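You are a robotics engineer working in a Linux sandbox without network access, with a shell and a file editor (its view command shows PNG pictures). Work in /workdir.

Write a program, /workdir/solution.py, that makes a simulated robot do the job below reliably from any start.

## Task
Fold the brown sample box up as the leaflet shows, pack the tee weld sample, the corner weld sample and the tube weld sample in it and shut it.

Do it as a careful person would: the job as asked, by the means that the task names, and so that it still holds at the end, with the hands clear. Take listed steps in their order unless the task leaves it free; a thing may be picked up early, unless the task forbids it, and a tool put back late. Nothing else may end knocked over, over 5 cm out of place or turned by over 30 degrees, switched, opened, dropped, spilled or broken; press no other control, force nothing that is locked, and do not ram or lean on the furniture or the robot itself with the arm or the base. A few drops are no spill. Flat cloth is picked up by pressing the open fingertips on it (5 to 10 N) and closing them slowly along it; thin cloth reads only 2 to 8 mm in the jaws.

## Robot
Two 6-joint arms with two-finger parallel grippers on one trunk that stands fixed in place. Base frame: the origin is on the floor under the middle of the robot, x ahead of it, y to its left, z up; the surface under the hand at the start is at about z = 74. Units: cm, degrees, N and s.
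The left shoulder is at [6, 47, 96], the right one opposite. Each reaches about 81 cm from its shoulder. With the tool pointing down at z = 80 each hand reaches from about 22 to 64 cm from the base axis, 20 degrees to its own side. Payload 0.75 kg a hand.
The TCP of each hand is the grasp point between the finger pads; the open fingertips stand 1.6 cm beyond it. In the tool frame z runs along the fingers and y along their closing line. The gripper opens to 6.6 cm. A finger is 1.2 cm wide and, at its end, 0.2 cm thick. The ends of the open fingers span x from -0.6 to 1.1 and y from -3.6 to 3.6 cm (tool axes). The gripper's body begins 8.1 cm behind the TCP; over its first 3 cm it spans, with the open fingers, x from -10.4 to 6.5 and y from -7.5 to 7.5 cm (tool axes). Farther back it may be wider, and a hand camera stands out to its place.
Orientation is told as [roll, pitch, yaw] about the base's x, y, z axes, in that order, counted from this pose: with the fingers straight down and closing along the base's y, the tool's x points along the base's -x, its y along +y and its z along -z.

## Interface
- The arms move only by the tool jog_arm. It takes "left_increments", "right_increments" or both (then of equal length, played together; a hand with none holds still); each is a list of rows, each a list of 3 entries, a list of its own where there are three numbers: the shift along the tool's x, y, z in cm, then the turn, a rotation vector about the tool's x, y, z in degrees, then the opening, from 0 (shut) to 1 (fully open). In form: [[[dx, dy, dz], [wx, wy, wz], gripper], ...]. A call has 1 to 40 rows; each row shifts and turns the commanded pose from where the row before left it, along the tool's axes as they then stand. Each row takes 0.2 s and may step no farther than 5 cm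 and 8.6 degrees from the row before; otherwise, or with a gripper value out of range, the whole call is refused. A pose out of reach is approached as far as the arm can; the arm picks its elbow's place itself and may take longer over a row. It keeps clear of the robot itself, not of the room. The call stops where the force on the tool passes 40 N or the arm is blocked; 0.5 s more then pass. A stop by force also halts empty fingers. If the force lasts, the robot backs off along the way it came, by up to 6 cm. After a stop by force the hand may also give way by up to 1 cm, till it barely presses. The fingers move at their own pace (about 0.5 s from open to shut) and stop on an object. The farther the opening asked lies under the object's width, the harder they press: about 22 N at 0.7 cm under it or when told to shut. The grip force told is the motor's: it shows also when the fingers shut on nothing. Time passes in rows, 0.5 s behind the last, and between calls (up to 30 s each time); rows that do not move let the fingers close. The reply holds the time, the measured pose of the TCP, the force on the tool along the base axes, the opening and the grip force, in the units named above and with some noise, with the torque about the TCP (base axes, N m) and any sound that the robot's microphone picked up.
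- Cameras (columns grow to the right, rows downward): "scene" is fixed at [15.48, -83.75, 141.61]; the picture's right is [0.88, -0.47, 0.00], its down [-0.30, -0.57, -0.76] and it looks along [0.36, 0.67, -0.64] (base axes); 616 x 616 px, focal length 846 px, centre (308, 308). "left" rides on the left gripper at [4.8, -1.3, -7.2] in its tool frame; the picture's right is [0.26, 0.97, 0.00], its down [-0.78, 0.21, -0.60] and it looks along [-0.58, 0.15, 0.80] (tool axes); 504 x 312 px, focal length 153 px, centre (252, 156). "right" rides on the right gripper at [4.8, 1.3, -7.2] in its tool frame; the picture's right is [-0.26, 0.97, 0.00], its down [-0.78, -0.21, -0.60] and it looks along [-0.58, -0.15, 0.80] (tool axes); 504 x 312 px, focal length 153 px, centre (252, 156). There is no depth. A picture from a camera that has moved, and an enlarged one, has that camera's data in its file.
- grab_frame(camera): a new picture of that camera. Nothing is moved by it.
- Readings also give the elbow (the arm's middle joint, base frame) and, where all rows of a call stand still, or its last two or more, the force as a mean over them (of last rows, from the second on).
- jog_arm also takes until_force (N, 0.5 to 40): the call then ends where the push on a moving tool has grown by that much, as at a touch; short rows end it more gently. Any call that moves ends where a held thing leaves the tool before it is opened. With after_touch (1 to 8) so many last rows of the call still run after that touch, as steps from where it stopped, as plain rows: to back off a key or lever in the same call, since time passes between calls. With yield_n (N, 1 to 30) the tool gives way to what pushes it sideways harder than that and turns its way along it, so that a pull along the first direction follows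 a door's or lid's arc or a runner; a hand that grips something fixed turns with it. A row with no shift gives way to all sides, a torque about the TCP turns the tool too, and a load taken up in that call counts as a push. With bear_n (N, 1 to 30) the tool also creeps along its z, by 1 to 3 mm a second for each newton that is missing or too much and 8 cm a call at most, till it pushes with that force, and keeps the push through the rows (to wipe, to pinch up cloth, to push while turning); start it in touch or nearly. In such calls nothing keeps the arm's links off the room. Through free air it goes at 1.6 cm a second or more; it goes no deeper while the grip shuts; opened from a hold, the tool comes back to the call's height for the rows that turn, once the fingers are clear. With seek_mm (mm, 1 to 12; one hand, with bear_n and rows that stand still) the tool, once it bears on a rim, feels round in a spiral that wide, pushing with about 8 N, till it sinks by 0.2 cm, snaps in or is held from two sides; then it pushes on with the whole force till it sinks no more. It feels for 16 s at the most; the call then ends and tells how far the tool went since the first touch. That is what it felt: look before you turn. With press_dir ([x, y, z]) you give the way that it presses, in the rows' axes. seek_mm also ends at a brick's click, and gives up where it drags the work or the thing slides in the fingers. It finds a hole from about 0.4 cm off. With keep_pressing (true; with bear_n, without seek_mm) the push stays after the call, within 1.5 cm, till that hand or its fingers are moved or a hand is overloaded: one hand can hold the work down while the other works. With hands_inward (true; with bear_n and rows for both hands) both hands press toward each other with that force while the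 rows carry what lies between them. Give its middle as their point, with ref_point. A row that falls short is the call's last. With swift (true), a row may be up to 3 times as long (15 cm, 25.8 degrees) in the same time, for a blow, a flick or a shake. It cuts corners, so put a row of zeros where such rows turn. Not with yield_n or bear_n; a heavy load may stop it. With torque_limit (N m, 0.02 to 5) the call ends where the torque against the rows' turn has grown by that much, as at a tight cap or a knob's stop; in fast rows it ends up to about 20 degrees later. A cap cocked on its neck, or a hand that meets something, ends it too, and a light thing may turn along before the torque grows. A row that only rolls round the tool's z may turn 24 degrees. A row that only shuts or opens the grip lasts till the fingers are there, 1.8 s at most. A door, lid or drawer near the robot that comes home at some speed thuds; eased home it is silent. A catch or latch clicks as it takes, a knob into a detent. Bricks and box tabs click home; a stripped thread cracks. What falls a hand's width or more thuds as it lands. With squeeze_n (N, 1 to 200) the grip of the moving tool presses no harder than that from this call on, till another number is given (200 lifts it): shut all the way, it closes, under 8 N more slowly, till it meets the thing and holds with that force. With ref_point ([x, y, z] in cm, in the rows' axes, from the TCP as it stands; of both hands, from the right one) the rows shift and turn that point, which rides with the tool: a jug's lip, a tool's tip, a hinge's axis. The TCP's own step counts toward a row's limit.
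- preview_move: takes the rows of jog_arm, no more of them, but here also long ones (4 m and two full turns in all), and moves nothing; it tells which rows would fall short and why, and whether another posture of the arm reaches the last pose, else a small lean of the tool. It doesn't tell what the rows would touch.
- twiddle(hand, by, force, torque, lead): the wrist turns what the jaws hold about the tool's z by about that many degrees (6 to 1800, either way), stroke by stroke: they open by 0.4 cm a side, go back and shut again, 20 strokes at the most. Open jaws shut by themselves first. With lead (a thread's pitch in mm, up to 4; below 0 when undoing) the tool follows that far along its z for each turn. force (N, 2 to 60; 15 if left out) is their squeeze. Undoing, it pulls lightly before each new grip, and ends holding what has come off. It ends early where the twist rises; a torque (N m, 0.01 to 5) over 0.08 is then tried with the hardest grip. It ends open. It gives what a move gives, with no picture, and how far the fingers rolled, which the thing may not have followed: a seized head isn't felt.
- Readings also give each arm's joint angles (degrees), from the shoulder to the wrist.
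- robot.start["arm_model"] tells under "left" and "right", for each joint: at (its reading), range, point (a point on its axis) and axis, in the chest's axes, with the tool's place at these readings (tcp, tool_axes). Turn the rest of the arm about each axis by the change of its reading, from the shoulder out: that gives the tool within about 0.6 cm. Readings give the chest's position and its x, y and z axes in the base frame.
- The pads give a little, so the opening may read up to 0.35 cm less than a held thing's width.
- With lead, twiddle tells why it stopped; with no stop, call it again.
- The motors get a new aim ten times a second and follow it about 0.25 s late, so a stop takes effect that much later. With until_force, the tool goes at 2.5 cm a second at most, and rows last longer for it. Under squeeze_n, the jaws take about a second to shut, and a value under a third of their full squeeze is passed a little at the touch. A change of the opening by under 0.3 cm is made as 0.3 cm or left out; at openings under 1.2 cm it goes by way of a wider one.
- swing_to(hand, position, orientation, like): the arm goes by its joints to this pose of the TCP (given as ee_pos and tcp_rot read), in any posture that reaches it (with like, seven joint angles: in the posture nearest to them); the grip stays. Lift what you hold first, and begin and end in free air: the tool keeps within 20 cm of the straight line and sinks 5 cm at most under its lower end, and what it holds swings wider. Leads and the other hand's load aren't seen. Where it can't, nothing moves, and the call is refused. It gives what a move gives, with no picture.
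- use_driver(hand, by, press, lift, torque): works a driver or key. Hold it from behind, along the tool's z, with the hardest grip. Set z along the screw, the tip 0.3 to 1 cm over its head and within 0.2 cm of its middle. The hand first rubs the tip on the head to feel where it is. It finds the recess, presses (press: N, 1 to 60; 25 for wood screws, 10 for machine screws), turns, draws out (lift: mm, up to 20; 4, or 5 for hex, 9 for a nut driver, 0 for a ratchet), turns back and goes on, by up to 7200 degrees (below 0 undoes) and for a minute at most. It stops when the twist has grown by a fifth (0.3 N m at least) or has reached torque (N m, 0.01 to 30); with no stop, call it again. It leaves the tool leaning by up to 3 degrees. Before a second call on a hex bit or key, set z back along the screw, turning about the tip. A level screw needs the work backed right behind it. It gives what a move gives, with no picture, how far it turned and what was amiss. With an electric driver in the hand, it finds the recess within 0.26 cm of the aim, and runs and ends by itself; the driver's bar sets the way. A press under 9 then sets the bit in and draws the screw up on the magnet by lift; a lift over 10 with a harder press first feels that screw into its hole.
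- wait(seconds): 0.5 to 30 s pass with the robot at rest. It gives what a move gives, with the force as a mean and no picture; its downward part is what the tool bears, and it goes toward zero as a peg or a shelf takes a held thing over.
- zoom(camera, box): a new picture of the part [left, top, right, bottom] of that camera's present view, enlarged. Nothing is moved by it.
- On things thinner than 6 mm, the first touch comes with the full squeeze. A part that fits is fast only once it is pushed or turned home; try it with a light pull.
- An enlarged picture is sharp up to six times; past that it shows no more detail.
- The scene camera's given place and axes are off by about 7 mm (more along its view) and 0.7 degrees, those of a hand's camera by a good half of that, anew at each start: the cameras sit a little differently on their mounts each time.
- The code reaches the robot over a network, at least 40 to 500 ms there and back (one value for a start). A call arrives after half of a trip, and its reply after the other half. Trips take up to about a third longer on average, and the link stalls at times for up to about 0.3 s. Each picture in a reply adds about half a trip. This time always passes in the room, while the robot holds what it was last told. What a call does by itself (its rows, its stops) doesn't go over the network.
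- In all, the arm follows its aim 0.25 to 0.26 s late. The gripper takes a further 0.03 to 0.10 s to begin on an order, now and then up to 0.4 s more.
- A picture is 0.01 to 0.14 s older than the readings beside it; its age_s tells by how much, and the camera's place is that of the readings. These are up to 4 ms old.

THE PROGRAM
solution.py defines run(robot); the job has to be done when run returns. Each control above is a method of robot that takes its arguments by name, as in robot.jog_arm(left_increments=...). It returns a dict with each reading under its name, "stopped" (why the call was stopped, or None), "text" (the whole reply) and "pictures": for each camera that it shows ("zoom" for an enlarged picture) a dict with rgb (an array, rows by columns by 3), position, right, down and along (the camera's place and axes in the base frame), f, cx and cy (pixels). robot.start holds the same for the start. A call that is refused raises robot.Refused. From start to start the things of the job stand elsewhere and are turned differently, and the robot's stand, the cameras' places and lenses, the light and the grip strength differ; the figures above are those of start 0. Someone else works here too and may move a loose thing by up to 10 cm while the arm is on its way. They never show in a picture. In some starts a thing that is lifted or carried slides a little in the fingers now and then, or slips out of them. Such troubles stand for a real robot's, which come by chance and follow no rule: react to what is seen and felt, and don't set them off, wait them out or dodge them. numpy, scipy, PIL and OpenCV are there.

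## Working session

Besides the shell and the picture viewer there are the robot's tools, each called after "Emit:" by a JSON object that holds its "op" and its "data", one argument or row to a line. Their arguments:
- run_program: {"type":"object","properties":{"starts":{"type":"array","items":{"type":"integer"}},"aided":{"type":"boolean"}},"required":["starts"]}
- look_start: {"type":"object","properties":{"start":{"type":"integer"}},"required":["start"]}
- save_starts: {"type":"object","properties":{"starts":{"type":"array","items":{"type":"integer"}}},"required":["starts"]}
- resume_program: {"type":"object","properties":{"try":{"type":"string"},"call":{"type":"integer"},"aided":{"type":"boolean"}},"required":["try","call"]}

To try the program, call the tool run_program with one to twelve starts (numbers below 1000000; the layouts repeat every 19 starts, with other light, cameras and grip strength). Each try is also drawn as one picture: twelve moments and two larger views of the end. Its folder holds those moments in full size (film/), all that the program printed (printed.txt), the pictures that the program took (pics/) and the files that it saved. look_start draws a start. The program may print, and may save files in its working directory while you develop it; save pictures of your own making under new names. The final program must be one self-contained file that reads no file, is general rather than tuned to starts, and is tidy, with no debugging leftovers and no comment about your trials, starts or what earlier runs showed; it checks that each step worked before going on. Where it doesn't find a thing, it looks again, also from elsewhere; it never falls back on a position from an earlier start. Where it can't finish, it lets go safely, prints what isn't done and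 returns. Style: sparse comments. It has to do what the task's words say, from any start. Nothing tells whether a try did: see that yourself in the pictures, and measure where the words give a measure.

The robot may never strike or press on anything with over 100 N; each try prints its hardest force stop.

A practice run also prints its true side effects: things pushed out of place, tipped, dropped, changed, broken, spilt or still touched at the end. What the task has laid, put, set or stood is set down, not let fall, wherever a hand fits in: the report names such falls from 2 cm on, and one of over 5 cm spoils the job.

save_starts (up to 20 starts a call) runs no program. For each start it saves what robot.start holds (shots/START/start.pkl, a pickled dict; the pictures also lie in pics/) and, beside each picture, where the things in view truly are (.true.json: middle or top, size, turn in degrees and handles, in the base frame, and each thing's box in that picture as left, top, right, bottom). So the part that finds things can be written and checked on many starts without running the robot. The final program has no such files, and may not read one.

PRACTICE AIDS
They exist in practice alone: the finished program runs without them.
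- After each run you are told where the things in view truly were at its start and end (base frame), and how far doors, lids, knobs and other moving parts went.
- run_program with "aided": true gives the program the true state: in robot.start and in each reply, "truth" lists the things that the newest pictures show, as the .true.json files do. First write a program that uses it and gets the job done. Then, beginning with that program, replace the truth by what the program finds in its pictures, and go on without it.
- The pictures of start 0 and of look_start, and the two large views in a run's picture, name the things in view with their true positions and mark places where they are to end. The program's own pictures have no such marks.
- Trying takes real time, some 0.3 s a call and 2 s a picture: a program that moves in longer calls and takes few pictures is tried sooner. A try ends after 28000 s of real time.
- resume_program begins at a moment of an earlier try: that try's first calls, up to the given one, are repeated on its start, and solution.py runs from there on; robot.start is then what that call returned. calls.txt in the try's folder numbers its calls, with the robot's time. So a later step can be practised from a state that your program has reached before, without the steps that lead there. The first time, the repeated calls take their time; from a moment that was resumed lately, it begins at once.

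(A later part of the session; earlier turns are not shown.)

```bash
cd /workdir && cat src/e_job.py
```

```text
# ---------------------------------------------------------------- moving about and looking

OTHER = {'left': 'right', 'right': 'left'}
NO_PUSH = (0, 0, 0)


def tool(facing, lean=0., towards=0.):
    """Fingers down with the hand's camera on the side `facing`, the hand then leant over `towards`; both are bearings."""
    return turn(vec(-sin(towards), cos(towards), 0) * lean) @ rz(facing + 180) @ DOWN


def lowest(R):
    """How far a corner of the shut fingertips hangs below their middle."""
    return 0.5 * abs(R[2, 0]) + 0.2 * abs(R[2, 1])


def apart(a, b):
    """The least gap between two sets of balls, over any leading axes."""
    far = (a[..., :3]**2).sum(-1)[..., None] + (b[..., :3]**2).sum(-1)[..., None, :] - 2 * a[..., :3] @ b[..., :3].swapaxes(-1, -2)
    return (np.sqrt(np.maximum(far, 0)) - a[..., 3:] - b[..., None, :, 3]).min((-1, -2), initial=99)


def in_step(free):
    """The quickest way through a table of which steps of two routes may be held at once, or None."""
    ways = {(0, 0): [(0, 0)]}
    for i, j in np.argwhere(free):
        before = [ways[k] for k in ((i - 1, j - 1), (i - 1, j), (i, j - 1)) if k in ways]
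        if before:
            ways[i, j] = min(before, key=len) + [(i, j)]
    return ways.get((free.shape[0] - 1, free.shape[1] - 1))


def any_angle(name, low, high):
    return [{name: a} for a in range(low, high + 1, 8)]


class Ways:
    """All kinds of a hand's way through waypoints (p, R, opening, push) in the box's axes, and what each kind costs."""

    def __init__(self, way, cost, *choices, check=slice(None)):
        self.way, self.kinds = way, list(product(*choices))
        self.cost = np.array([cost(*kind) for kind in self.kinds], float)
        ways = [way(*kind)[check] for kind in self.kinds]
        self.p, self.R, self.grip, self.push = (np.array([[point[i] for point in way] for way in ways], float) for i in range(4))


def tip_holds(spots, away):
    """The shut fingertips press the card on the table."""
    def way(spot, lean, towards, facing):
        R = tool(away + towards + facing, lean, away + towards)
        return [(vec(*spot, 2 * HALF_CARD + lowest(R) + z), R, 0, -force * UP) for z, force in ((5, 0), (1, 0), (0, 0), (0, 16))]

    return Ways(way, lambda spot, lean, towards, facing: 0.005 * lean - 0.3 * cos(facing),
                spots, (12, 26, 40), range(-90, 91, 30), range(0, 360, 45), check=slice(-1, None))


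def watch_way(side, distance, facing, lean):
    return [(MIDDLE + bearing(side) * distance + UP * 16, tool(side + facing, lean, side), 1, NO_PUSH)]


WATCHES = Ways(watch_way, lambda side, distance, facing, lean: distance / 16 - lean / 60 + 0.3 * (facing == 0),
               range(0, 360, 30), (15, 22, 29, 38), (0, 70, -70), (0, 18))


class Bench:
    def __init__(self, robot):
        self.robot, self.rig, self.rng = robot, Rig(robot), np.random.default_rng(0)
        self.box = self.anchor = self.holding = self.scene = None
        self.leaflet, self.table, self.sightings, self.surveyed = np.zeros((0, 4)), None, [], []
        self.samples, self.doubts, self.locked, self.whim = {}, [], [], 0

    def inland(self, points):
        """How far points lie within the table's edges."""
        return -(points[..., :2] @ self.table[:, :2].T + self.table[:, 2]).max(-1)

    def room(self, bodies):
        """Clearance of an arm from the table, the robot's stand and the leaflet."""
        (x, y, z, radius), foot = np.moveaxis(bodies, -1, 0), self.rig['left'].shoulder
        stand = np.hypot(np.maximum(x - 17.5, 0), np.maximum(z - 83.5, 0)) - radius
        post = np.hypot(np.hypot(x - foot[0], np.abs(y) - foot[1]), np.maximum(z - foot[2] - 2, 0)) - 10.5 - radius
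        return np.min([stand.min((-1, -2)), post[..., :len(HAND_BALLS)].min((-1, -2)), (z - radius)[..., 0, 6:].min(-1) - TABLE,
                       apart(bodies[..., 0, :, :], self.leaflet)], 0)

    def card_balls(self, box=None, above=-1):
        points = (box or self.box).spots() if self.box else np.zeros((0, 3))
        return np.c_[points, np.full(len(points), 0.3)][points[:, 2] > TABLE + above]

    def postures(self, hand, ways):
        """The kinds of a way that a hand can take, the arm's balls along each, and the margin that each leaves."""
        arm, B = self.rig[hand], self.box.axes
        q = arm.solve(self.box.world(ways.p), B @ ways.R)
        ease = arm.ease(q).min(1) * (np.abs(np.diff(q, axis=1)) < 120).all((1, 2))
        kinds = np.flatnonzero(ease > 0)
        q, push = q[kinds], ways.push[kinds] @ B.T
        bodies, ease = arm.bodies(q, ways.grip[kinds], push), np.minimum(ease[kinds], arm.ease(arm.commanded(q, push)).min(1) + 2)
        backing = np.where(push[..., 2] < -5, self.inland(self.box.world(ways.p[kinds])) - 1, 99)
        margins = np.min([ease / 4, self.room(bodies).min(1), backing.min(1)], 0)
        return kinds[margins > 0], bodies[margins > 0], margins[margins > 0]

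    def share(self, ways, holds=None, touching=False):
        """The margin, the working hand, the kind of its way and that of the other hand's hold, at their best; or None."""
        best, choice = -np.inf, None
        for hand in HANDS:
            kinds, swept, margins = self.postures(hand, ways)
            costs = ways.cost[kinds] - 0.1 * np.minimum(margins, 6) + self.whim * self.rng.random(len(kinds))
            margins, spots, rooms, prices = np.minimum(margins, 3), [0], np.array([3]), 0
            if holds and len(kinds):
                spots, held, rooms = self.postures(OTHER[hand], holds)
                held, prices = held[:, -1], holds.cost[spots] + self.whim * self.rng.random(len(spots))
                if not touching:
                    rooms = np.min([rooms, apart(held[:, 0], self.card_balls(above=1)) + 1.5, apart(held[:, 0], self.card_balls(above=6)) + 0.7], 0)
                if self.holding and self.holding[0] != hand:
                    p, R = self.holding[1][-1][:2]
                    prices = prices - ((length(holds.p[spots, -1] - p) < 0.01) & (np.abs(holds.R[spots, -1] - R).max((1, 2)) < 0.01))
            for i in np.argsort(costs - margins)[:10 * bool(len(spots))]:
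                least = np.minimum(rooms, margins[i])
                if holds and (least - prices).max() - costs[i] > best:
                    least = np.minimum(least, apart(held, np.concatenate(swept[i], 1)).min(1))
                scores = np.where(least > 0, least - prices - costs[i], -np.inf)
                k = scores.argmax()
                if scores[k] > best:
                    best, choice = scores[k], (least[k], hand, ways.kinds[kinds[i]], holds and holds.kinds[spots[k]])
        return choice

    def route(self, arm, p, R, rise, back):
        """Joint angles along a way that goes up and out to the arm's own side, across by the joints, and back down."""
        def leg(p, R, near):
            top = vec(*p[:2], max(p[2], TABLE + rise))
            return [arm.ik(point, R, near) for point in [p] + [top] * int(top[2] > p[2]) + [top + vec(0, arm.side * back, 0)] * (back > 0)]

        knots = leg(*arm.goal, arm.q + arm.offset) + leg(p, R, arm.solve(p, R))[::-1]
        if any(q is None for q in knots):
            return None
        route = knots[:1]
        for a, b in zip(knots, knots[1:]):
            P, Q = arm.fk(np.linspace(a, b, 5))
            n = max(length(np.diff(P, axis=0)).max(), length(turn_of(Q[:-1].swapaxes(1, 2) @ Q[1:])).max() / 3.5)
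            route += list(np.linspace(a, b, int(np.ceil(n)) + 1)[1:])
        return np.array(route)

    def routes(self, hand, goal, card):
        """A hand's routes that keep clear of the room and the card, with the arm's balls along them."""
        arm, found = self.rig[hand], []
        if goal is None:
            return [([None], arm.bodies(arm.q + arm.offset, arm.grip, arm.push)[None])]
        for back in (0, 7, 15):
            clear = []
            for rise in (0, 7, 10, 14, 19, 25):
                route = self.route(arm, *goal[:2], rise, back) if len(clear) < 2 else None
                if route is not None:
                    balls = arm.bodies(route, max(arm.grip, goal[2]))
                    gaps = np.c_[self.room(balls) - 1, apart(balls[:, 0], card) - 1, balls[:, 0, 0, 2] - TABLE - 5, arm.ease(route) / 4 - 1]
                    if (gaps > np.minimum(np.minimum(gaps[0], gaps[-1]), 0.5) - 0.4).all():
                        clear.append((route, balls))
            found += clear
        return found

    def travel(self, **goals):
        """Takes hands through free air to (p, R, opening), given in the base frame."""
        card, best = self.card_balls(), None
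        pairs = product(*[self.routes(h, goals.get(h), card) for h in HANDS])
        for (left, a), (right, b) in sorted(pairs, key=lambda pair: max(len(route) for route, _ in pair)):
            if best is None or max(len(left), len(right)) < len(best):
                gaps = apart(a[:, None], b).min(-1)
                steps = in_step(gaps > min(2.5, gaps[0, 0] - 0.3, gaps[-1, -1] - 0.3))
                if steps and (best is None or len(steps) < len(best)):
                    best = [{'left': left[i], 'right': right[j]} for i, j in steps]
        if best is None:
            raise Trouble('there is no free way for the hands')
        self.rig.play({h: [(*self.rig[h].fk(step[h]), goals[h][2], np.zeros(3)) for step in best[1:] or best] for h in goals}, free=True, swift=True)

    def aside(self, hand):
        side = self.rig[hand].side
        return vec(28, 32 * side, TABLE + 20), tool(80 * side), 1

    def reach(self, **goals):
        """Like travel, but where no way is free the hands draw back first."""
        try:
            self.travel(**goals)
        except Trouble as trouble:
            if 'free way' not in str(trouble):
                raise
            self.travel(**{h: self.aside(h) for h in goals})
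            self.travel(**goals)

    def hover(self, **goals):
        self.reach(**{h: (self.box.world(p), self.box.axes @ R, grip) for h, (p, R, grip, *_) in goals.items()})

    def go(self, step=1.5, spin=6., free=False, rest=0, gently=False, **ways):
        """Moves hands through waypoints (p, R, opening, push) given in the box's axes; None keeps a value."""
        B = self.box.axes
        maps = (self.box.world, lambda R: B @ R, float, lambda f: B @ vec(*f))
        ways = {h: [[None if v is None else f(v) for v, f in zip(point, maps)] for point in (way if isinstance(way, list) else [way])]
                for h, way in ways.items()}
        self.rig.move(ways, step, spin, free, rest, gently=gently)
        if self.anchor:  # the card goes along with the fingertip that holds it down
            hand, before = self.anchor
            self.anchor = (hand, self.rig[hand].pose()[0])
            self.box = Box(self.box.place + (self.anchor[1] - before) * [1, 1, 0], self.box.angles)

    def tip(self, hand):
        return self.box.local(self.rig[hand].pose()[0])

    def view(self, camera):
        arm = self.rig.arms.get(camera)
        view = View(self.robot.grab_frame(camera=camera)['pictures'][camera], arm)
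        view.eye, view.axes = view.pose(arm.mount, arm.offset) if arm else self.scene or view.given
        return view

    def relook(self):
        """Finds the box afresh, with those angles that the step in hand has left in doubt. Gives how far off it was."""
        views, expected = [self.view(camera) for camera in (*HANDS, 'scene')], self.box
        doubted = {name for options in self.doubts for option in options for name in option}
        for wide in (False, True):
            box = search_box(views, expected) if wide else expected
            for reaches in ((14, 8), (6, 3, 2)):
                for options in self.doubts:
                    box = likeliest(views, [box] + [box.bent(option) for option in options])
                loose = {k: 8 if k in doubted else 2 for k in CREASES if (box.angles[k] or k in doubted) and k not in self.locked}
                box, matched, missed = place_box(views, box, loose, reaches=reaches)
            looked(self, views, box, matched, missed, wide)
            if matched > 50 and missed < 0.4 * matched:
                self.box, self.doubts = box, []
                return box.off(expected.place)
        raise Trouble('the box is not to be seen as it should be')

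    def let_go(self):
        if self.holding:
            hand, hold = self.holding
            shift = (self.tip(hand) - hold[-1][0]) * [1, 1, 0]
            self.anchor = self.holding = None
            self.go(**{hand: [(p + shift, *rest) for p, *rest in hold[-2::-1]]})

    def set_up(self, ways, holds=WATCHES):
        """Shares out a step, brings one hand to its start and the other to hold or watch, and looks again."""
        choice = self.share(ways, holds)
        if not choice:
            raise Trouble('the hands cannot get at the box')
        _, hand, kind, grip = choice
        note('share', choice)
        other, start, hold = OTHER[hand], ways.way(*kind)[0], holds.way(*grip)
        if self.holding and self.holding[0] == other and all(map(np.allclose, self.holding[1][-1], hold[-1])):
            try:
                self.hover(**{hand: start})
            except Trouble:
                self.let_go()
        else:
            self.let_go()
        if not self.holding:
            self.hover(**{hand: start, other: hold[0]})
        if self.relook() > 2:
            raise Trouble('the box has moved')
        if len(hold) > 1 and not self.holding:
            self.go(**{other: hold[1]}, free=True)
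            self.anchor, self.holding = (other, self.rig[other].pose()[0]), (other, hold)
            self.go(**{other: hold[2:]}, step=0.5)
        return hand, *kind

    def withdraw(self):
        """Eases off, lets go of whatever the jaws hold and takes the hands up and away."""
        self.anchor = self.holding = self.rig.carrying = None
        for h, arm in self.rig.arms.items():
            p, R = arm.pose()
            if p[2] < TABLE + 15:
                grip = min(1, arm.gap / SPAN + 0.3) if arm.grip < 0.1 and arm.gap > 0.12 else arm.grip
                try:
                    self.rig.move({h: [(p, R, None, np.zeros(3)), (None, None, grip), (), (p - 3 * R[:, 2],), (p - 3 * R[:, 2] + 4 * UP,)]})
                except Trouble:
                    continue
        self.travel(**{h: self.aside(h) for h in HANDS})
        if self.rig.adrift:
            self.rig.restate()

    def insist(self, what, step, done, bring=None, tries=4):
        """Repeats a step until it has worked, looking afresh after any trouble."""
        for attempt in range(tries):
            if not self.doubts and done():
                break
            self.whim = 0.4 * attempt
            try:
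                if self.doubts:
                    self.relook()
                if bring:
                    bring(1.5 if attempt else 3)
                if not done():
                    note('STEP', what, attempt)
                    step()
            except Trouble as trouble:
                note('TROUBLE', what, trouble)
                snap(self)
                self.doubts = self.doubts or [[]]
                try:
                    self.withdraw()
                    self.relook()
                except Trouble as trouble:
                    note('TROUBLE in recovery', trouble)
                    continue
        self.whim = 0
        if self.doubts or not done():
            raise Trouble('could not ' + what)


class Surveyor(Bench):
    def sight(self, view, box):
        """Corrects a view's pose by the flat blank. Gives how surely, or None if the blank isn't where it should be."""
        pose = (view.eye, view.axes)
        _, cover, matched, missed = place_camera(view, box)
        if matched > 50 and missed < 0.12 * matched:
            return cover
        view.eye, view.axes = pose

    def find_blank(self, views):
        best = (100, None)
        for box in blank_guesses(views):
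            score = 0
            for view in views:
                pose = (view.eye, view.axes)
                _, _, matched, missed = place_camera(view, box)
                view.eye, view.axes = pose
                score += max(matched - 2 * missed, 0)
            best = max(best, (score, box), key=lambda b: b[0])
        return best[1]

    def find_things(self):
        """Finds the flat blank and the leaflet, from other places too if need be."""
        views = [View(self.robot.start['pictures'][camera], self.rig.arms.get(camera)) for camera in ('scene', *HANDS)]
        for x, y, facing in ((28, 32, 80), (28, 14, 0), (30, 36, 150), (28, 32, 80)):
            self.box = self.find_blank(views)
            if self.box:
                for view in views:
                    self.sight(view, self.box)
                self.leaflet = find_leaflet(views)
                if len(self.leaflet):
                    return
            self.travel(**{h: (vec(x, y * arm.side, TABLE + 27), tool(facing * arm.side), 1) for h, arm in self.rig.arms.items()})
            views = [self.view(camera) for camera in ('scene', *HANDS)]
        if not self.box:
            raise Trouble('could not find the blank')

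    def outlooks(self, hand, count):
        """Postures from which a hand's camera sees much of the blank, unlike each other and in a short round."""
        arm, draw = self.rig[hand], partial(self.rng.uniform, size=1500)
        R = np.array(list(map(tool, draw(-110, 110) + 90 * arm.side, draw(0, 35), draw(0, 360))))
        p = self.box.world(MIDDLE) + np.outer(draw(8, 18), UP) + rz(90 * arm.side + draw(-70, 70))[..., 0] * draw(0, 28)[:, None]
        q = arm.solve(p, R)
        fit = np.flatnonzero((arm.ease(q) > 10) & (self.room(arm.bodies(np.nan_to_num(q), 1)) > 3))
        if len(fit) < count:
            raise Trouble('the %s hand cannot look at the blank' % hand)
        rim = self.box.world(np.concatenate([panel.corners for panel in PANELS.values()]))
        d = (rim - (p + R @ arm.camera[0])[:, None]) @ R @ arm.camera[1]
        u, v = np.moveaxis(d[..., :2] / np.maximum(d[..., 2:], 0.1), -1, 0)
        seen = (np.abs(u) < 1.55) & (v > -0.97) & ((v < -0.3) | (np.abs(u) < 0.3) & (v < 0.5))
        fit = sorted(fit, key=lambda i: -(seen[i] / np.maximum(length(d[i]), 22)).sum())[:max(len(fit) // 4, count)]
        chosen = fit[:1]
        while len(chosen) < count:
            chosen.append(max(fit, key=lambda i: length((q[chosen] - q[i]) * [2, 2, 2, 1, 1, 0.5]).min()))
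        return [(p[i], R[i], 1) for i in sorted(chosen, key=lambda i: q[i, 5], reverse=bool(q[chosen, 5].mean() < arm.q[5]))]

    def survey(self, count):
        """Looks at the flat blank from several sides, which also tells how the arms and cameras truly sit."""
        before, sightings = self.view('scene'), []
        for h in HANDS:
            for i, goal in enumerate(self.outlooks(h, count)):
                self.reach(**{h: goal}, **({} if i else {OTHER[h]: self.aside(OTHER[h])}))
                view = self.view(h)
                sightings.append((view, self.sight(view, self.box), len(self.surveyed)))
        self.travel(**{h: self.aside(h) for h in HANDS})
        after = self.view('scene')
        changed = (before.kind * after.kind < 0).sum() / max(after.card.sum(), 1)
        sightings = [s for s in sightings if s[1] is not None]
        note('survey', len(sightings), changed)
        if changed > 0.02 or any(sum(s[0].arm.name == h for s in sightings) < count / 2 for h in HANDS):
            return None
        self.sightings += sightings
        self.surveyed = calibrate(self.rig.arms, self.sightings, self.surveyed + [self.box])
        self.box, views = self.surveyed[-1], [view for view, _, _ in sightings]
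        for arm in self.rig.arms.values():
            arm.goal = arm.pose()
        for view in views:
            view.eye, view.axes = view.pose(view.arm.mount, view.arm.offset)
        place_camera(after, self.box, 1.2, 1.2)
        self.scene = (after.eye, after.axes)
        return views + [after] + [self.view(h) for h in HANDS]

    def take_stock(self, count):
        for _ in range(4):
            try:
                views = self.survey(count)
                if views:
                    return views
            except Trouble as trouble:
                note('TROUBLE survey', trouble)
                self.withdraw()
            self.box = self.find_blank([self.view(camera) for camera in ('scene', *HANDS)]) or self.box
        raise Trouble('could not get a steady look at the blank')

    def spot_samples(self, views, near=None):
        """Notes the samples that the views show on the table, or near a place."""
        allowed = (self.inland(GRID) > 0) & (length(GRID[..., :2]) < 80) & (length(GRID[..., None, :2] - self.leaflet[::2, :2]).min(-1) > 5)
        found = find_samples(views, self.box, allowed & (near is None or length(GRID[..., :2] - near[:2]) < 16), self.samples)
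        for name, place in found.items():
            for other, old in list(self.samples.items()):
                if other not in found and length(old[:2] - place[:2]) < 2.5:
                    self.samples[other] = self.samples.get(name)
            self.samples = {k: v for k, v in self.samples.items() if v is not None}
        self.samples.update(found)
        spotted(self, views, found)
        return found
```

```bash
cd /workdir && cat src/f_fold.py
```

```text
# ---------------------------------------------------------------- the tray

SIDES = (1, -1)
FLIPS = (1, -1)
TILTS = (0, 10, -10, 20, -20)
EARS = [(name, s) for s in (-1, 1) for name in ('back ear', 'front ear')]
WALLS = {name: 88 for name in [('side', 1), ('side', -1), *EARS]}
TRAY = {name: 90 for name in ('front', 'top', 'inner', ('side', 1), ('side', -1), ('front ear', 1), ('front ear', -1))}
DRAG_SPOTS = {'base': list(product((-6, 0, 6), (-3, 3))), 'lid': list(product((-6, 0, 6), (12, 17))), 'front': list(product((-6, 0, 6), [-7.6])),
              ('side', -1): [(-11, 0)], ('side', 1): [(11, 0)]}


def resistance(width, angle, radius):
    """The force, at this radius, that bends a fresh crease of this width to the angle."""
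    return 0.0165 * width * min(angle, 9 + 0.4 * angle) / radius


class Plane:
    """The upright plane across a crease: u runs outward from the crease, z up."""

    def __init__(self, origin, outward, flip, tilt):
        self.origin, self.outward, self.out, self.flip, self.tilt = vec(*origin, 0), outward, bearing(outward), flip, tilt
        self.floor = 0.11 + 0.5 * abs(sin(tilt))

    def __repr__(self): return 'Plane%s' % ((self.origin[0], self.flip, self.tilt),)  # debug
    def vector(self, u, z):
        return self.out * u + UP * z

    def finger(self, u, z, lean=8, gap=SPAN, push=(0, 0), outer=True):
        """The waypoint that puts the outer (or inner) fingertip at (u, z), the jaws closing in this plane."""
        R = tool(self.outward + 90 * self.flip, lean, self.outward) @ ry(self.tilt * self.flip)
        p = self.origin + self.vector(u, z) + self.vector(-cos(lean), sin(lean)) * gap / 2 * (1 if outer else -1)
        return p, R, gap / SPAN, self.vector(*push)

    def outer(self, box, arm):
        """Where the outer fingertip is, as (u, z)."""
        p, R = arm.pose()
        tips = box.local([p + R[:, 1] * arm.gap / 2, p - R[:, 1] * arm.gap / 2]) - self.origin
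        return vec(*max((tip @ self.out, tip[2]) for tip in tips))

    def under_edge(self, reach, steps):
        """The outer finger leads a panel's edge up: per step the angle, how far the tip reaches below the edge, and the push."""
        return [self.finger(reach + 0.5, z) for z in (5, self.floor)] + [
            self.finger(reach * cos(a) + 0.15 * sin(a) - 0.14 * below, self.floor + reach * sin(a) - below, push=(-force, 0)) for a, below, force in steps]

    def on_face(self, radius, angle, force=0):
        c, s = cos(angle), sin(angle)
        return self.finger(radius * c - 0.15 * s, self.floor + radius * s + 0.15 * c, push=(-force * s, force * c))


def plane_ways(way, origins, outward, tilts=TILTS, check=slice(None, None, 2)):
    planes = [Plane(origin, outward, flip, tilt) for origin, flip, tilt in product(origins, FLIPS, tilts)]
    return Ways(way, lambda plane: abs(plane.tilt) / 25, planes, check=check)


class Folder(Surveyor):
    def pick_edge(self, hand, plane, reach, angle, force):
        """Lifts a flat panel by friction on its cut edge, so that it stays off the table when let go. Gives the table's height."""
        arm, start = self.rig[hand], reach + 0.4
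        self.go(**{hand: plane.finger(start, 1.3)}, free=True)
        for depth in (0.5, 0.9):
            self.go(**{hand: plane.finger(start, plane.floor - depth)}, step=0.5)
            table = plane.outer(self.box, arm)[1]
            if table > plane.floor - depth + 0.25:
                break
        self.go(**{hand: plane.finger(start - 0.6, table - 0.65, 8, SPAN - 1.2, (-force, 0))}, rest=2)
        note('table', table, depth, 'edge', plane.outer(self.box, arm))
        self.go(**{hand: plane.finger(start - 0.65, table + 0.6, 8, SPAN - 1.2, (-force, 0))}, step=0.11, gently=True)
        way = [plane.finger(start - 0.6 - reach * (1 - cos(a)) - a / 150, table + reach * sin(a), 8, SPAN - 1.2, (-force * cos(a), 0))
               for a in np.linspace(14, angle, 6)]
        self.go(**{hand: way}, step=reach / 20, gently=True)
        peek(self, 'lifted')
        self.go(**{hand: [plane.finger(reach * cos(0.7 * angle) + 0.3, reach * sin(0.8 * angle)), plane.finger(reach + 0.6, 1.5)]}, step=0.8)
        return table

    def side_way(self, plane):
        steps = ((7, 0.5, 2), (14, 0.7, 3), (22, 0.85, 3), (32, 1, 3), (45, 1.2, 2.8), (60, 1.2, 2.2), (75, 1.1, 2))
        return plane.under_edge(HEIGHT, steps) + [plane.on_face(2.9, a, force) for a, force in ((90, 2), (105, 2), (120, 2), (135, 2.5), (150, 4))]

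    def side_plan(self, s):
        return plane_ways(self.side_way, [(s * SIDE_X, 0)], 90 - 90 * s, check=slice(1, None, 3)), tip_holds([(-3 * s, 0), (-6 * s, 0)], 90 + 90 * s)

    def fold_side(self, s):
        """Folds a side well past upright and holds it there a while, so that it springs back to upright."""
        hand, plane = self.set_up(*self.side_plan(s))
        name, way, peak, table = ('side', s), self.side_way(plane), 150, 0
        if self.box.angles[name] < 10:
            self.doubts = [any_angle(name, 0, 40)]
            table = self.pick_edge(hand, plane, HEIGHT, 42 + 5 * self.whim, 5 + self.whim)
            self.box = self.box.bent({name: 14})
            self.relook()
            if self.box.angles[name] < 8:
                return
        self.doubts = [[{name: a, ('front ear', s): -20 * (a > 70), ('back ear', s): -20 * (a > 70)} for a in range(0, 121, 8)]]
        self.go(**{hand: way[1]}, step=0.6)
        self.go(**{hand: way[2:]}, step=0.5)
        for force in (6, 8, 10, 12, 14, 14, 14):
            u, z = plane.outer(self.box, self.rig[hand])
            angle = np.degrees(np.arctan2(z - table - HALF_CARD, u)) % 360
            if angle > peak - 2:
                break
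            self.go(**{hand: plane.on_face(2.9, peak, force)}, rest=3)
        peek(self, 'peak', angle, force)
        self.go(**{hand: plane.on_face(2.9, peak, 3)})
        self.rig.wait(15)
        self.go(**{hand: [plane.on_face(3, a) for a in (130, 110, 90)] + [plane.finger(2, z) for z in (3.5, 7)]})
        self.box = self.box.bent(self.doubts[0][11])
        self.relook()

    def ear_way(self, name, flip, tilt):
        """The jaws take the corner between side and ear, turn with it and squeeze it flat."""
        way, radius, s, t = [], 2.7, name[1], PANELS[name].away[1]
        for a in (min(self.box.angles[name], 0) - 30, -20, 0, 25, 50, 75, 100, 120, 140, 158, 172):
            along, face = vec(-s * sin(a), t * cos(a), 0), vec(s * cos(a), t * sin(a), 0)
            on_ear = radius * along + np.interp(a, (0, 90, 172), (0.6, 0.5, 0.15)) * face
            on_side = vec(s * np.interp(a, (0, 60, 120, 172), (1.8, 1.3, 0.5, 0.15)), -t * radius, 0)
            across = on_ear - on_side
            towards = np.degrees(np.arctan2(-across[0] * s * t, across[1] * s * t))
            push = -face * resistance(3.4, max(a, 0), radius) * (a < 110)
            way.append((vec(s * SIDE_X, t * EAR_Y, 2.1) + (on_ear + on_side) / 2, tool(towards + 90 - 90 * flip, tilt, towards),
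                        min(1, length(across) / SPAN), push))
        return [(way[0][0] + UP * 4, *way[0][1:])] + way

    def ear_plan(self, name):
        s = name[1]
        return (Ways(partial(self.ear_way, name), lambda flip, tilt: (15 - tilt) / 20, FLIPS, (15, 8, 0), check=slice(1, None, 2)),
                tip_holds([(-6 * s, 0), (-6 * s, -9), (-6 * s, 12)], 90 + 90 * s))

    def fold_ear(self, name):
        hand, *kind = self.set_up(*self.ear_plan(name))
        way = self.ear_way(name, *kind)
        self.doubts = [any_angle(name, -32, 112)]
        self.go(**{hand: way[1]}, free=True)
        self.go(**{hand: way[2:]}, step=0.6, rest=2)
        peek(self, 'flat')
        back = [(p, R, grip, NO_PUSH) for p, R, grip, _ in way[-3:-8:-1]]
        self.go(**{hand: back + [(back[-1][0] + UP * 4,)]}, step=1.2)
        self.box = self.box.bent({name: 96})
        self.relook()

    def right_way(self, s, facing, lean, towards):
        R = tool(facing, lean, 90 - 90 * s + towards)
        return [(vec(s * (SIDE_X + u), 0, z), R, 0, vec(-s * force, 0, 0)) for u, z, force in ((3, 6, 0), (3, 3, 0), (0, 3, 1), (2.5, 3, 0), (2.5, 7, 0))]

    def right_sides(self):
        """Pushes both sides upright at once."""
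        plan = [Ways(partial(self.right_way, s), lambda facing, lean, towards: (lean == 15) * 0.3 - abs(sin(facing)) * 0.3,
                     range(0, 360, 45), (15, 30), (-45, 0, 45), check=slice(1, 3)) for s in SIDES]
        choice = self.share(*plan, touching=True)
        if not choice:
            raise Trouble('the hands cannot get at both sides')
        ways = {h: ways.way(*kind) for h, ways, kind in zip((choice[1], OTHER[choice[1]]), plan, choice[2:])}
        self.let_go()
        self.hover(**{h: way[0] for h, way in ways.items()})
        self.relook()
        self.go(**{h: way[1] for h, way in ways.items()}, free=True)
        self.go(**{h: way[2:] for h, way in ways.items()}, step=0.6)
        self.doubts = [any_angle(('side', s), 70, 102) for s in SIDES]
        self.relook()

    def raise_way(self, plane):
        steps = ((5, 0.7, 1.5), (12, 1, 2), (22, 1.2, 2), (32, 1.4, 2), (45, 1.6, 2), (60, 1.8, 1.8), (75, 2, 1.8), (90, 2.2, 2))
        return plane.under_edge(INNER_END - WALL_Y, steps) + [plane.finger(-1, 5.9, push=(-2.5, 0))]

    def front_plan(self, way):
        return (plane_ways(way, [(-2, -WALL_Y), (2, -WALL_Y)], -90, check=slice(-1, 0, -3)),
                tip_holds([(-2, 4), (2, 4), (-5, 3), (5, 3)], 90))

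    def raise_front(self):
        hand, plane = self.set_up(*self.front_plan(self.raise_way))
        way, self.doubts = self.raise_way(plane), [any_angle('front', 0, 80), any_angle('top', 0, 40), any_angle('inner', 0, 24)]
        if self.box.angles['front'] < 7:
            self.pick_edge(hand, plane, INNER_END - WALL_Y, 48, 4 + 2 * self.whim)
        self.go(**{hand: way[1]}, step=0.8)
        self.go(**{hand: way[2:]}, step=0.6)
        peek(self, 'peak')
        self.go(**{hand: [plane.finger(3, 6), plane.finger(8, 6), plane.finger(8, 10)]})
        self.box = self.box.bent({'front': 44, 'top': 4, 'inner': 3})
        self.relook()

    def roll_way(self, plane):
        """One finger leads the inner wall over; the other stands behind the front wall and keeps it just short of upright."""
        f, t, i = (self.box.angles[k] for k in ('front', 'top', 'inner'))
        way = []
        for front, top, inner, at, lean, slack, push in (
                (f - 10, t, i, 2.7, 32, 1.5, (0, 0)), (70, max(t, 8), max(i, 4), 2.7, 32, 1.5, (-0.7, 0)),
                (90, max(t, 25), max(i, 10), 2.8, 30, 1.5, (-1.5, -0.5)), (91, max(t, 45), max(i, 10), 2.9, 30, 1.2, (-1.2, -1)),
                (89, 60, max(i, 10), 2.7, 28, 1.5, (-0.5, -2.5)), (85, 74, max(i, 10), 2.5, 25, 1.2, (0.5, -3.5)),
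                (85, 88, max(i, 14), 2.3, 18, 1, (0.5, -4)), (86, 90, max(i, 30), 2.5, 10, 0.8, (0.5, -4)),
                (87, 90, 48, 2.9, 2, 0.7, (0.5, -4)), (88, 90, 55, 3.4, -4, 0.5, (0.5, -3))):
            a = front + top + inner
            u, z = (HEIGHT * bearing(front) + 0.68 * bearing(front + top) + at * bearing(a) + HALF_CARD * bearing(a - 90))[:2]
            gap = (HALF_CARD - u * sin(front) + z * cos(front)) / sin(front + lean) + slack + (4.2 - z) * max(cos(front + lean), 0)
            way.append(plane.finger(u, z + HALF_CARD, lean, np.clip(gap, 0, SPAN), push, outer=False))
        return ([(way[0][0] + vec(0, -1.5, z), *way[0][1:]) for z in (5, 0)] + way
                + [plane.finger(u, z + plane.floor, -4, gap, push, outer=False)
                   for u, z, gap, push in ((-2.85, 0.5, 3.6, (0, -3)), (-0.85, 0.7, 0.9, (-1.5, 0)), (-0.85, 0.7, 0.9, (0, -30)))])

    def roll_front(self):
        """Rolls the front wall over the ears, pinches it and presses the tabs into their slots."""
        hand, plane = self.set_up(*self.front_plan(self.roll_way))
        way = self.roll_way(plane)[:-1]
        self.doubts = [[{'front': f, 'top': t, 'inner': i} for f, t, i in product(range(35, 96, 12), range(0, 91, 15), range(0, 91, 15))]]
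        self.go(**{hand: way[1:3]}, free=True)
        self.go(**{hand: way[3:8]}, step=0.5, spin=4)
        peek(self, 'over')
        self.go(**{hand: way[8:-1]}, step=0.5, spin=4)
        for _ in range(3):
            high = self.tip(hand)[2] - way[-2][0][2]
            peek(self, 'down', high)
            if high < 0.25:
                break
            self.go(**{hand: (self.box.local(self.rig[hand].goal[0]) - UP * min(high, 0.6),)}, step=0.3)
        self.rig.heard = ''
        self.go(**{hand: [way[-1], (None, None, 0)]}, step=0.15, rest=1)
        peek(self, 'closed', self.rig[hand].gap)
        for force in (20, 28, 30, 30):
            if self.rig.heard.count('click') < 2:
                self.go(**{hand: (None, None, None, (0, 0, -force))}, rest=5)
        p = self.tip(hand)
        self.go(**{hand: [(p, None, None, NO_PUSH), (None, None, 0.5), (p + UP * 7,)]})
        if 'click' in self.rig.heard:
            self.box, self.locked, self.doubts = self.box.bent(TRAY), list(TRAY), []
        else:
            self.rig.wait(8)
        self.relook()

    def drag_way(self, place, hand, spot, facing):
        """A fingertip, pressed on the card, goes along with it to a place."""
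        R = self.box.axes.T @ tool(facing, 20, 110 * self.rig[hand].side)
        points = [self.box.local(self.box.towards(place, t).world(spot + UP * (2 * HALF_CARD + lowest(R)))) for t in np.linspace(0, 1, 7)]
        return [(p, R, 0, 2.5 * d / max(length(d), 0.01) - 6 * UP) for p, d in zip(points, np.gradient(points, axis=0))]

    def stroke(self, place):
        """The fingertips' ways for one drag to a place: with both hands or, if the blank need not turn, with one. Or None."""
        spots, options = [vec(*spot, 0) for name, some in DRAG_SPOTS.items() if self.box.angles.get(name, 0) < 10 for spot in some], []
        for h in HANDS:
            ways = Ways(partial(self.drag_way, place, h), lambda spot, facing: abs(facing) / 200, spots, (0, 60, -60, 120, -120), check=slice(0, None, 2))
            kinds, bodies, margins = self.postures(h, ways)
            margins = np.minimum(margins, apart(bodies[:, 0, 0], self.card_balls(above=1)))
            options.append([(h, ways.kinds[k], b, min(m, 3), ways.cost[k]) for k, b, m in zip(kinds, bodies, margins) if m > 0])
        best, choice = -np.inf, ()
        for left, right in product(*options):
            spread = length(left[1][0] - right[1][0])
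            bonus = min(spread, 24) / 6 - left[4] - right[4]
            if spread > 11 and min(left[3], right[3]) + bonus > best:
                least = min(left[3], right[3], apart(left[2], right[2]).min())
                if least > 0.3 and least + bonus > best:
                    best, choice = least + bonus, (left, right)
        if not choice and abs(wrap(place[2] - self.box.place[2])) < 1:
            choice = sorted(options[0] + options[1], key=lambda o: o[4] - o[3] + length(o[1][0] - MIDDLE) / 5)[:1]
        return {h: self.drag_way(place, h, *kind) for h, kind, *_ in choice}

    def drag_stops(self, place):
        """The places by which the blank gets to a place without touching the leaflet: straight, or turning where there is room."""
        def leeway(box):
            return min(apart(self.card_balls(box), self.leaflet), 2 * self.inland(box.world(MIDDLE)) - 12)

        best, goal = (np.inf, None), Box(place, self.box.angles)
        least, ends = min(leeway(self.box), leeway(goal), 2) - 0.3, [box.world(MIDDLE) for box in (self.box, goal)]
        for shift in sorted(product(range(-9, 10, 3), range(-9, 10, 3), [0]), key=length):
            middle = ends[1] + shift
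            turning = [centred(middle, box.place[2]).bent(box.angles) for box in (self.box, goal)]
            for boxes in ([self.box, goal], [self.box, *turning, goal])[int(length(ends[1] - ends[0]) > 10):]:
                if all(leeway(a.towards(b.place, t)) > least for a, b in zip(boxes, boxes[1:]) for t in np.linspace(0, 1, 13)):
                    return [b.place for a, b in zip(boxes, boxes[1:]) if a.off(b.place) > 1]
        raise Trouble('there is no room to turn the blank')

    def drag(self, place):
        """One stroke of the blank's way to a place."""
        stop = (self.drag_stops(place) or [place])[0]
        turn_left = abs(wrap(stop[2] - self.box.place[2]))
        stops = [self.box.towards(stop, 1 / parts).place for parts in np.ceil(turn_left / 65 + 0.01) + np.arange(3)]
        for stop_now in stops + [centred(Box(stop).world(MIDDLE), self.box.place[2]).place]:
            ways = self.stroke(stop_now)
            if ways:
                break
        else:
            raise Trouble('the hands cannot drag the blank')
        note('drag', {h: w[0][0][:2] for h, w in ways.items()}, stop_now)
        self.let_go()
        self.hover(**{h: (ways[h][0][0] + UP * 6, *ways[h][0][1:]) if h in ways else self.local_aside(h) for h in HANDS})
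        if self.relook() > 2:
            raise Trouble('the blank has moved')
        self.go(**{h: (way[0][0] + UP,) for h, way in ways.items()}, free=True)
        self.go(**{h: [way[0][:3], (None, None, None, -6 * UP)] for h, way in ways.items()}, step=0.5)
        self.go(**ways, step=0.9)
        for _ in range(3):
            misses = {h: (self.box.world(way[-1][0]) - self.rig[h].pose()[0]) * [1, 1, 0] for h, way in ways.items()}
            note('  misses', *misses.values())
            if max(map(length, misses.values())) > 0.3:
                self.rig.move({h: [(self.rig[h].goal[0] + miss,)] for h, miss in misses.items()}, step=0.8)
        self.go(**{h: [(self.tip(h) + UP * z, None, None, -force * UP) for z, force in ((0, 6), (1, 0), (8, 0))] for h in ways})
        self.box = Box(stop_now, self.box.angles)
        self.relook()

    def local_aside(self, hand):
        p, R, grip = self.aside(hand)
        return self.box.local(p), self.box.axes.T @ R, grip
```

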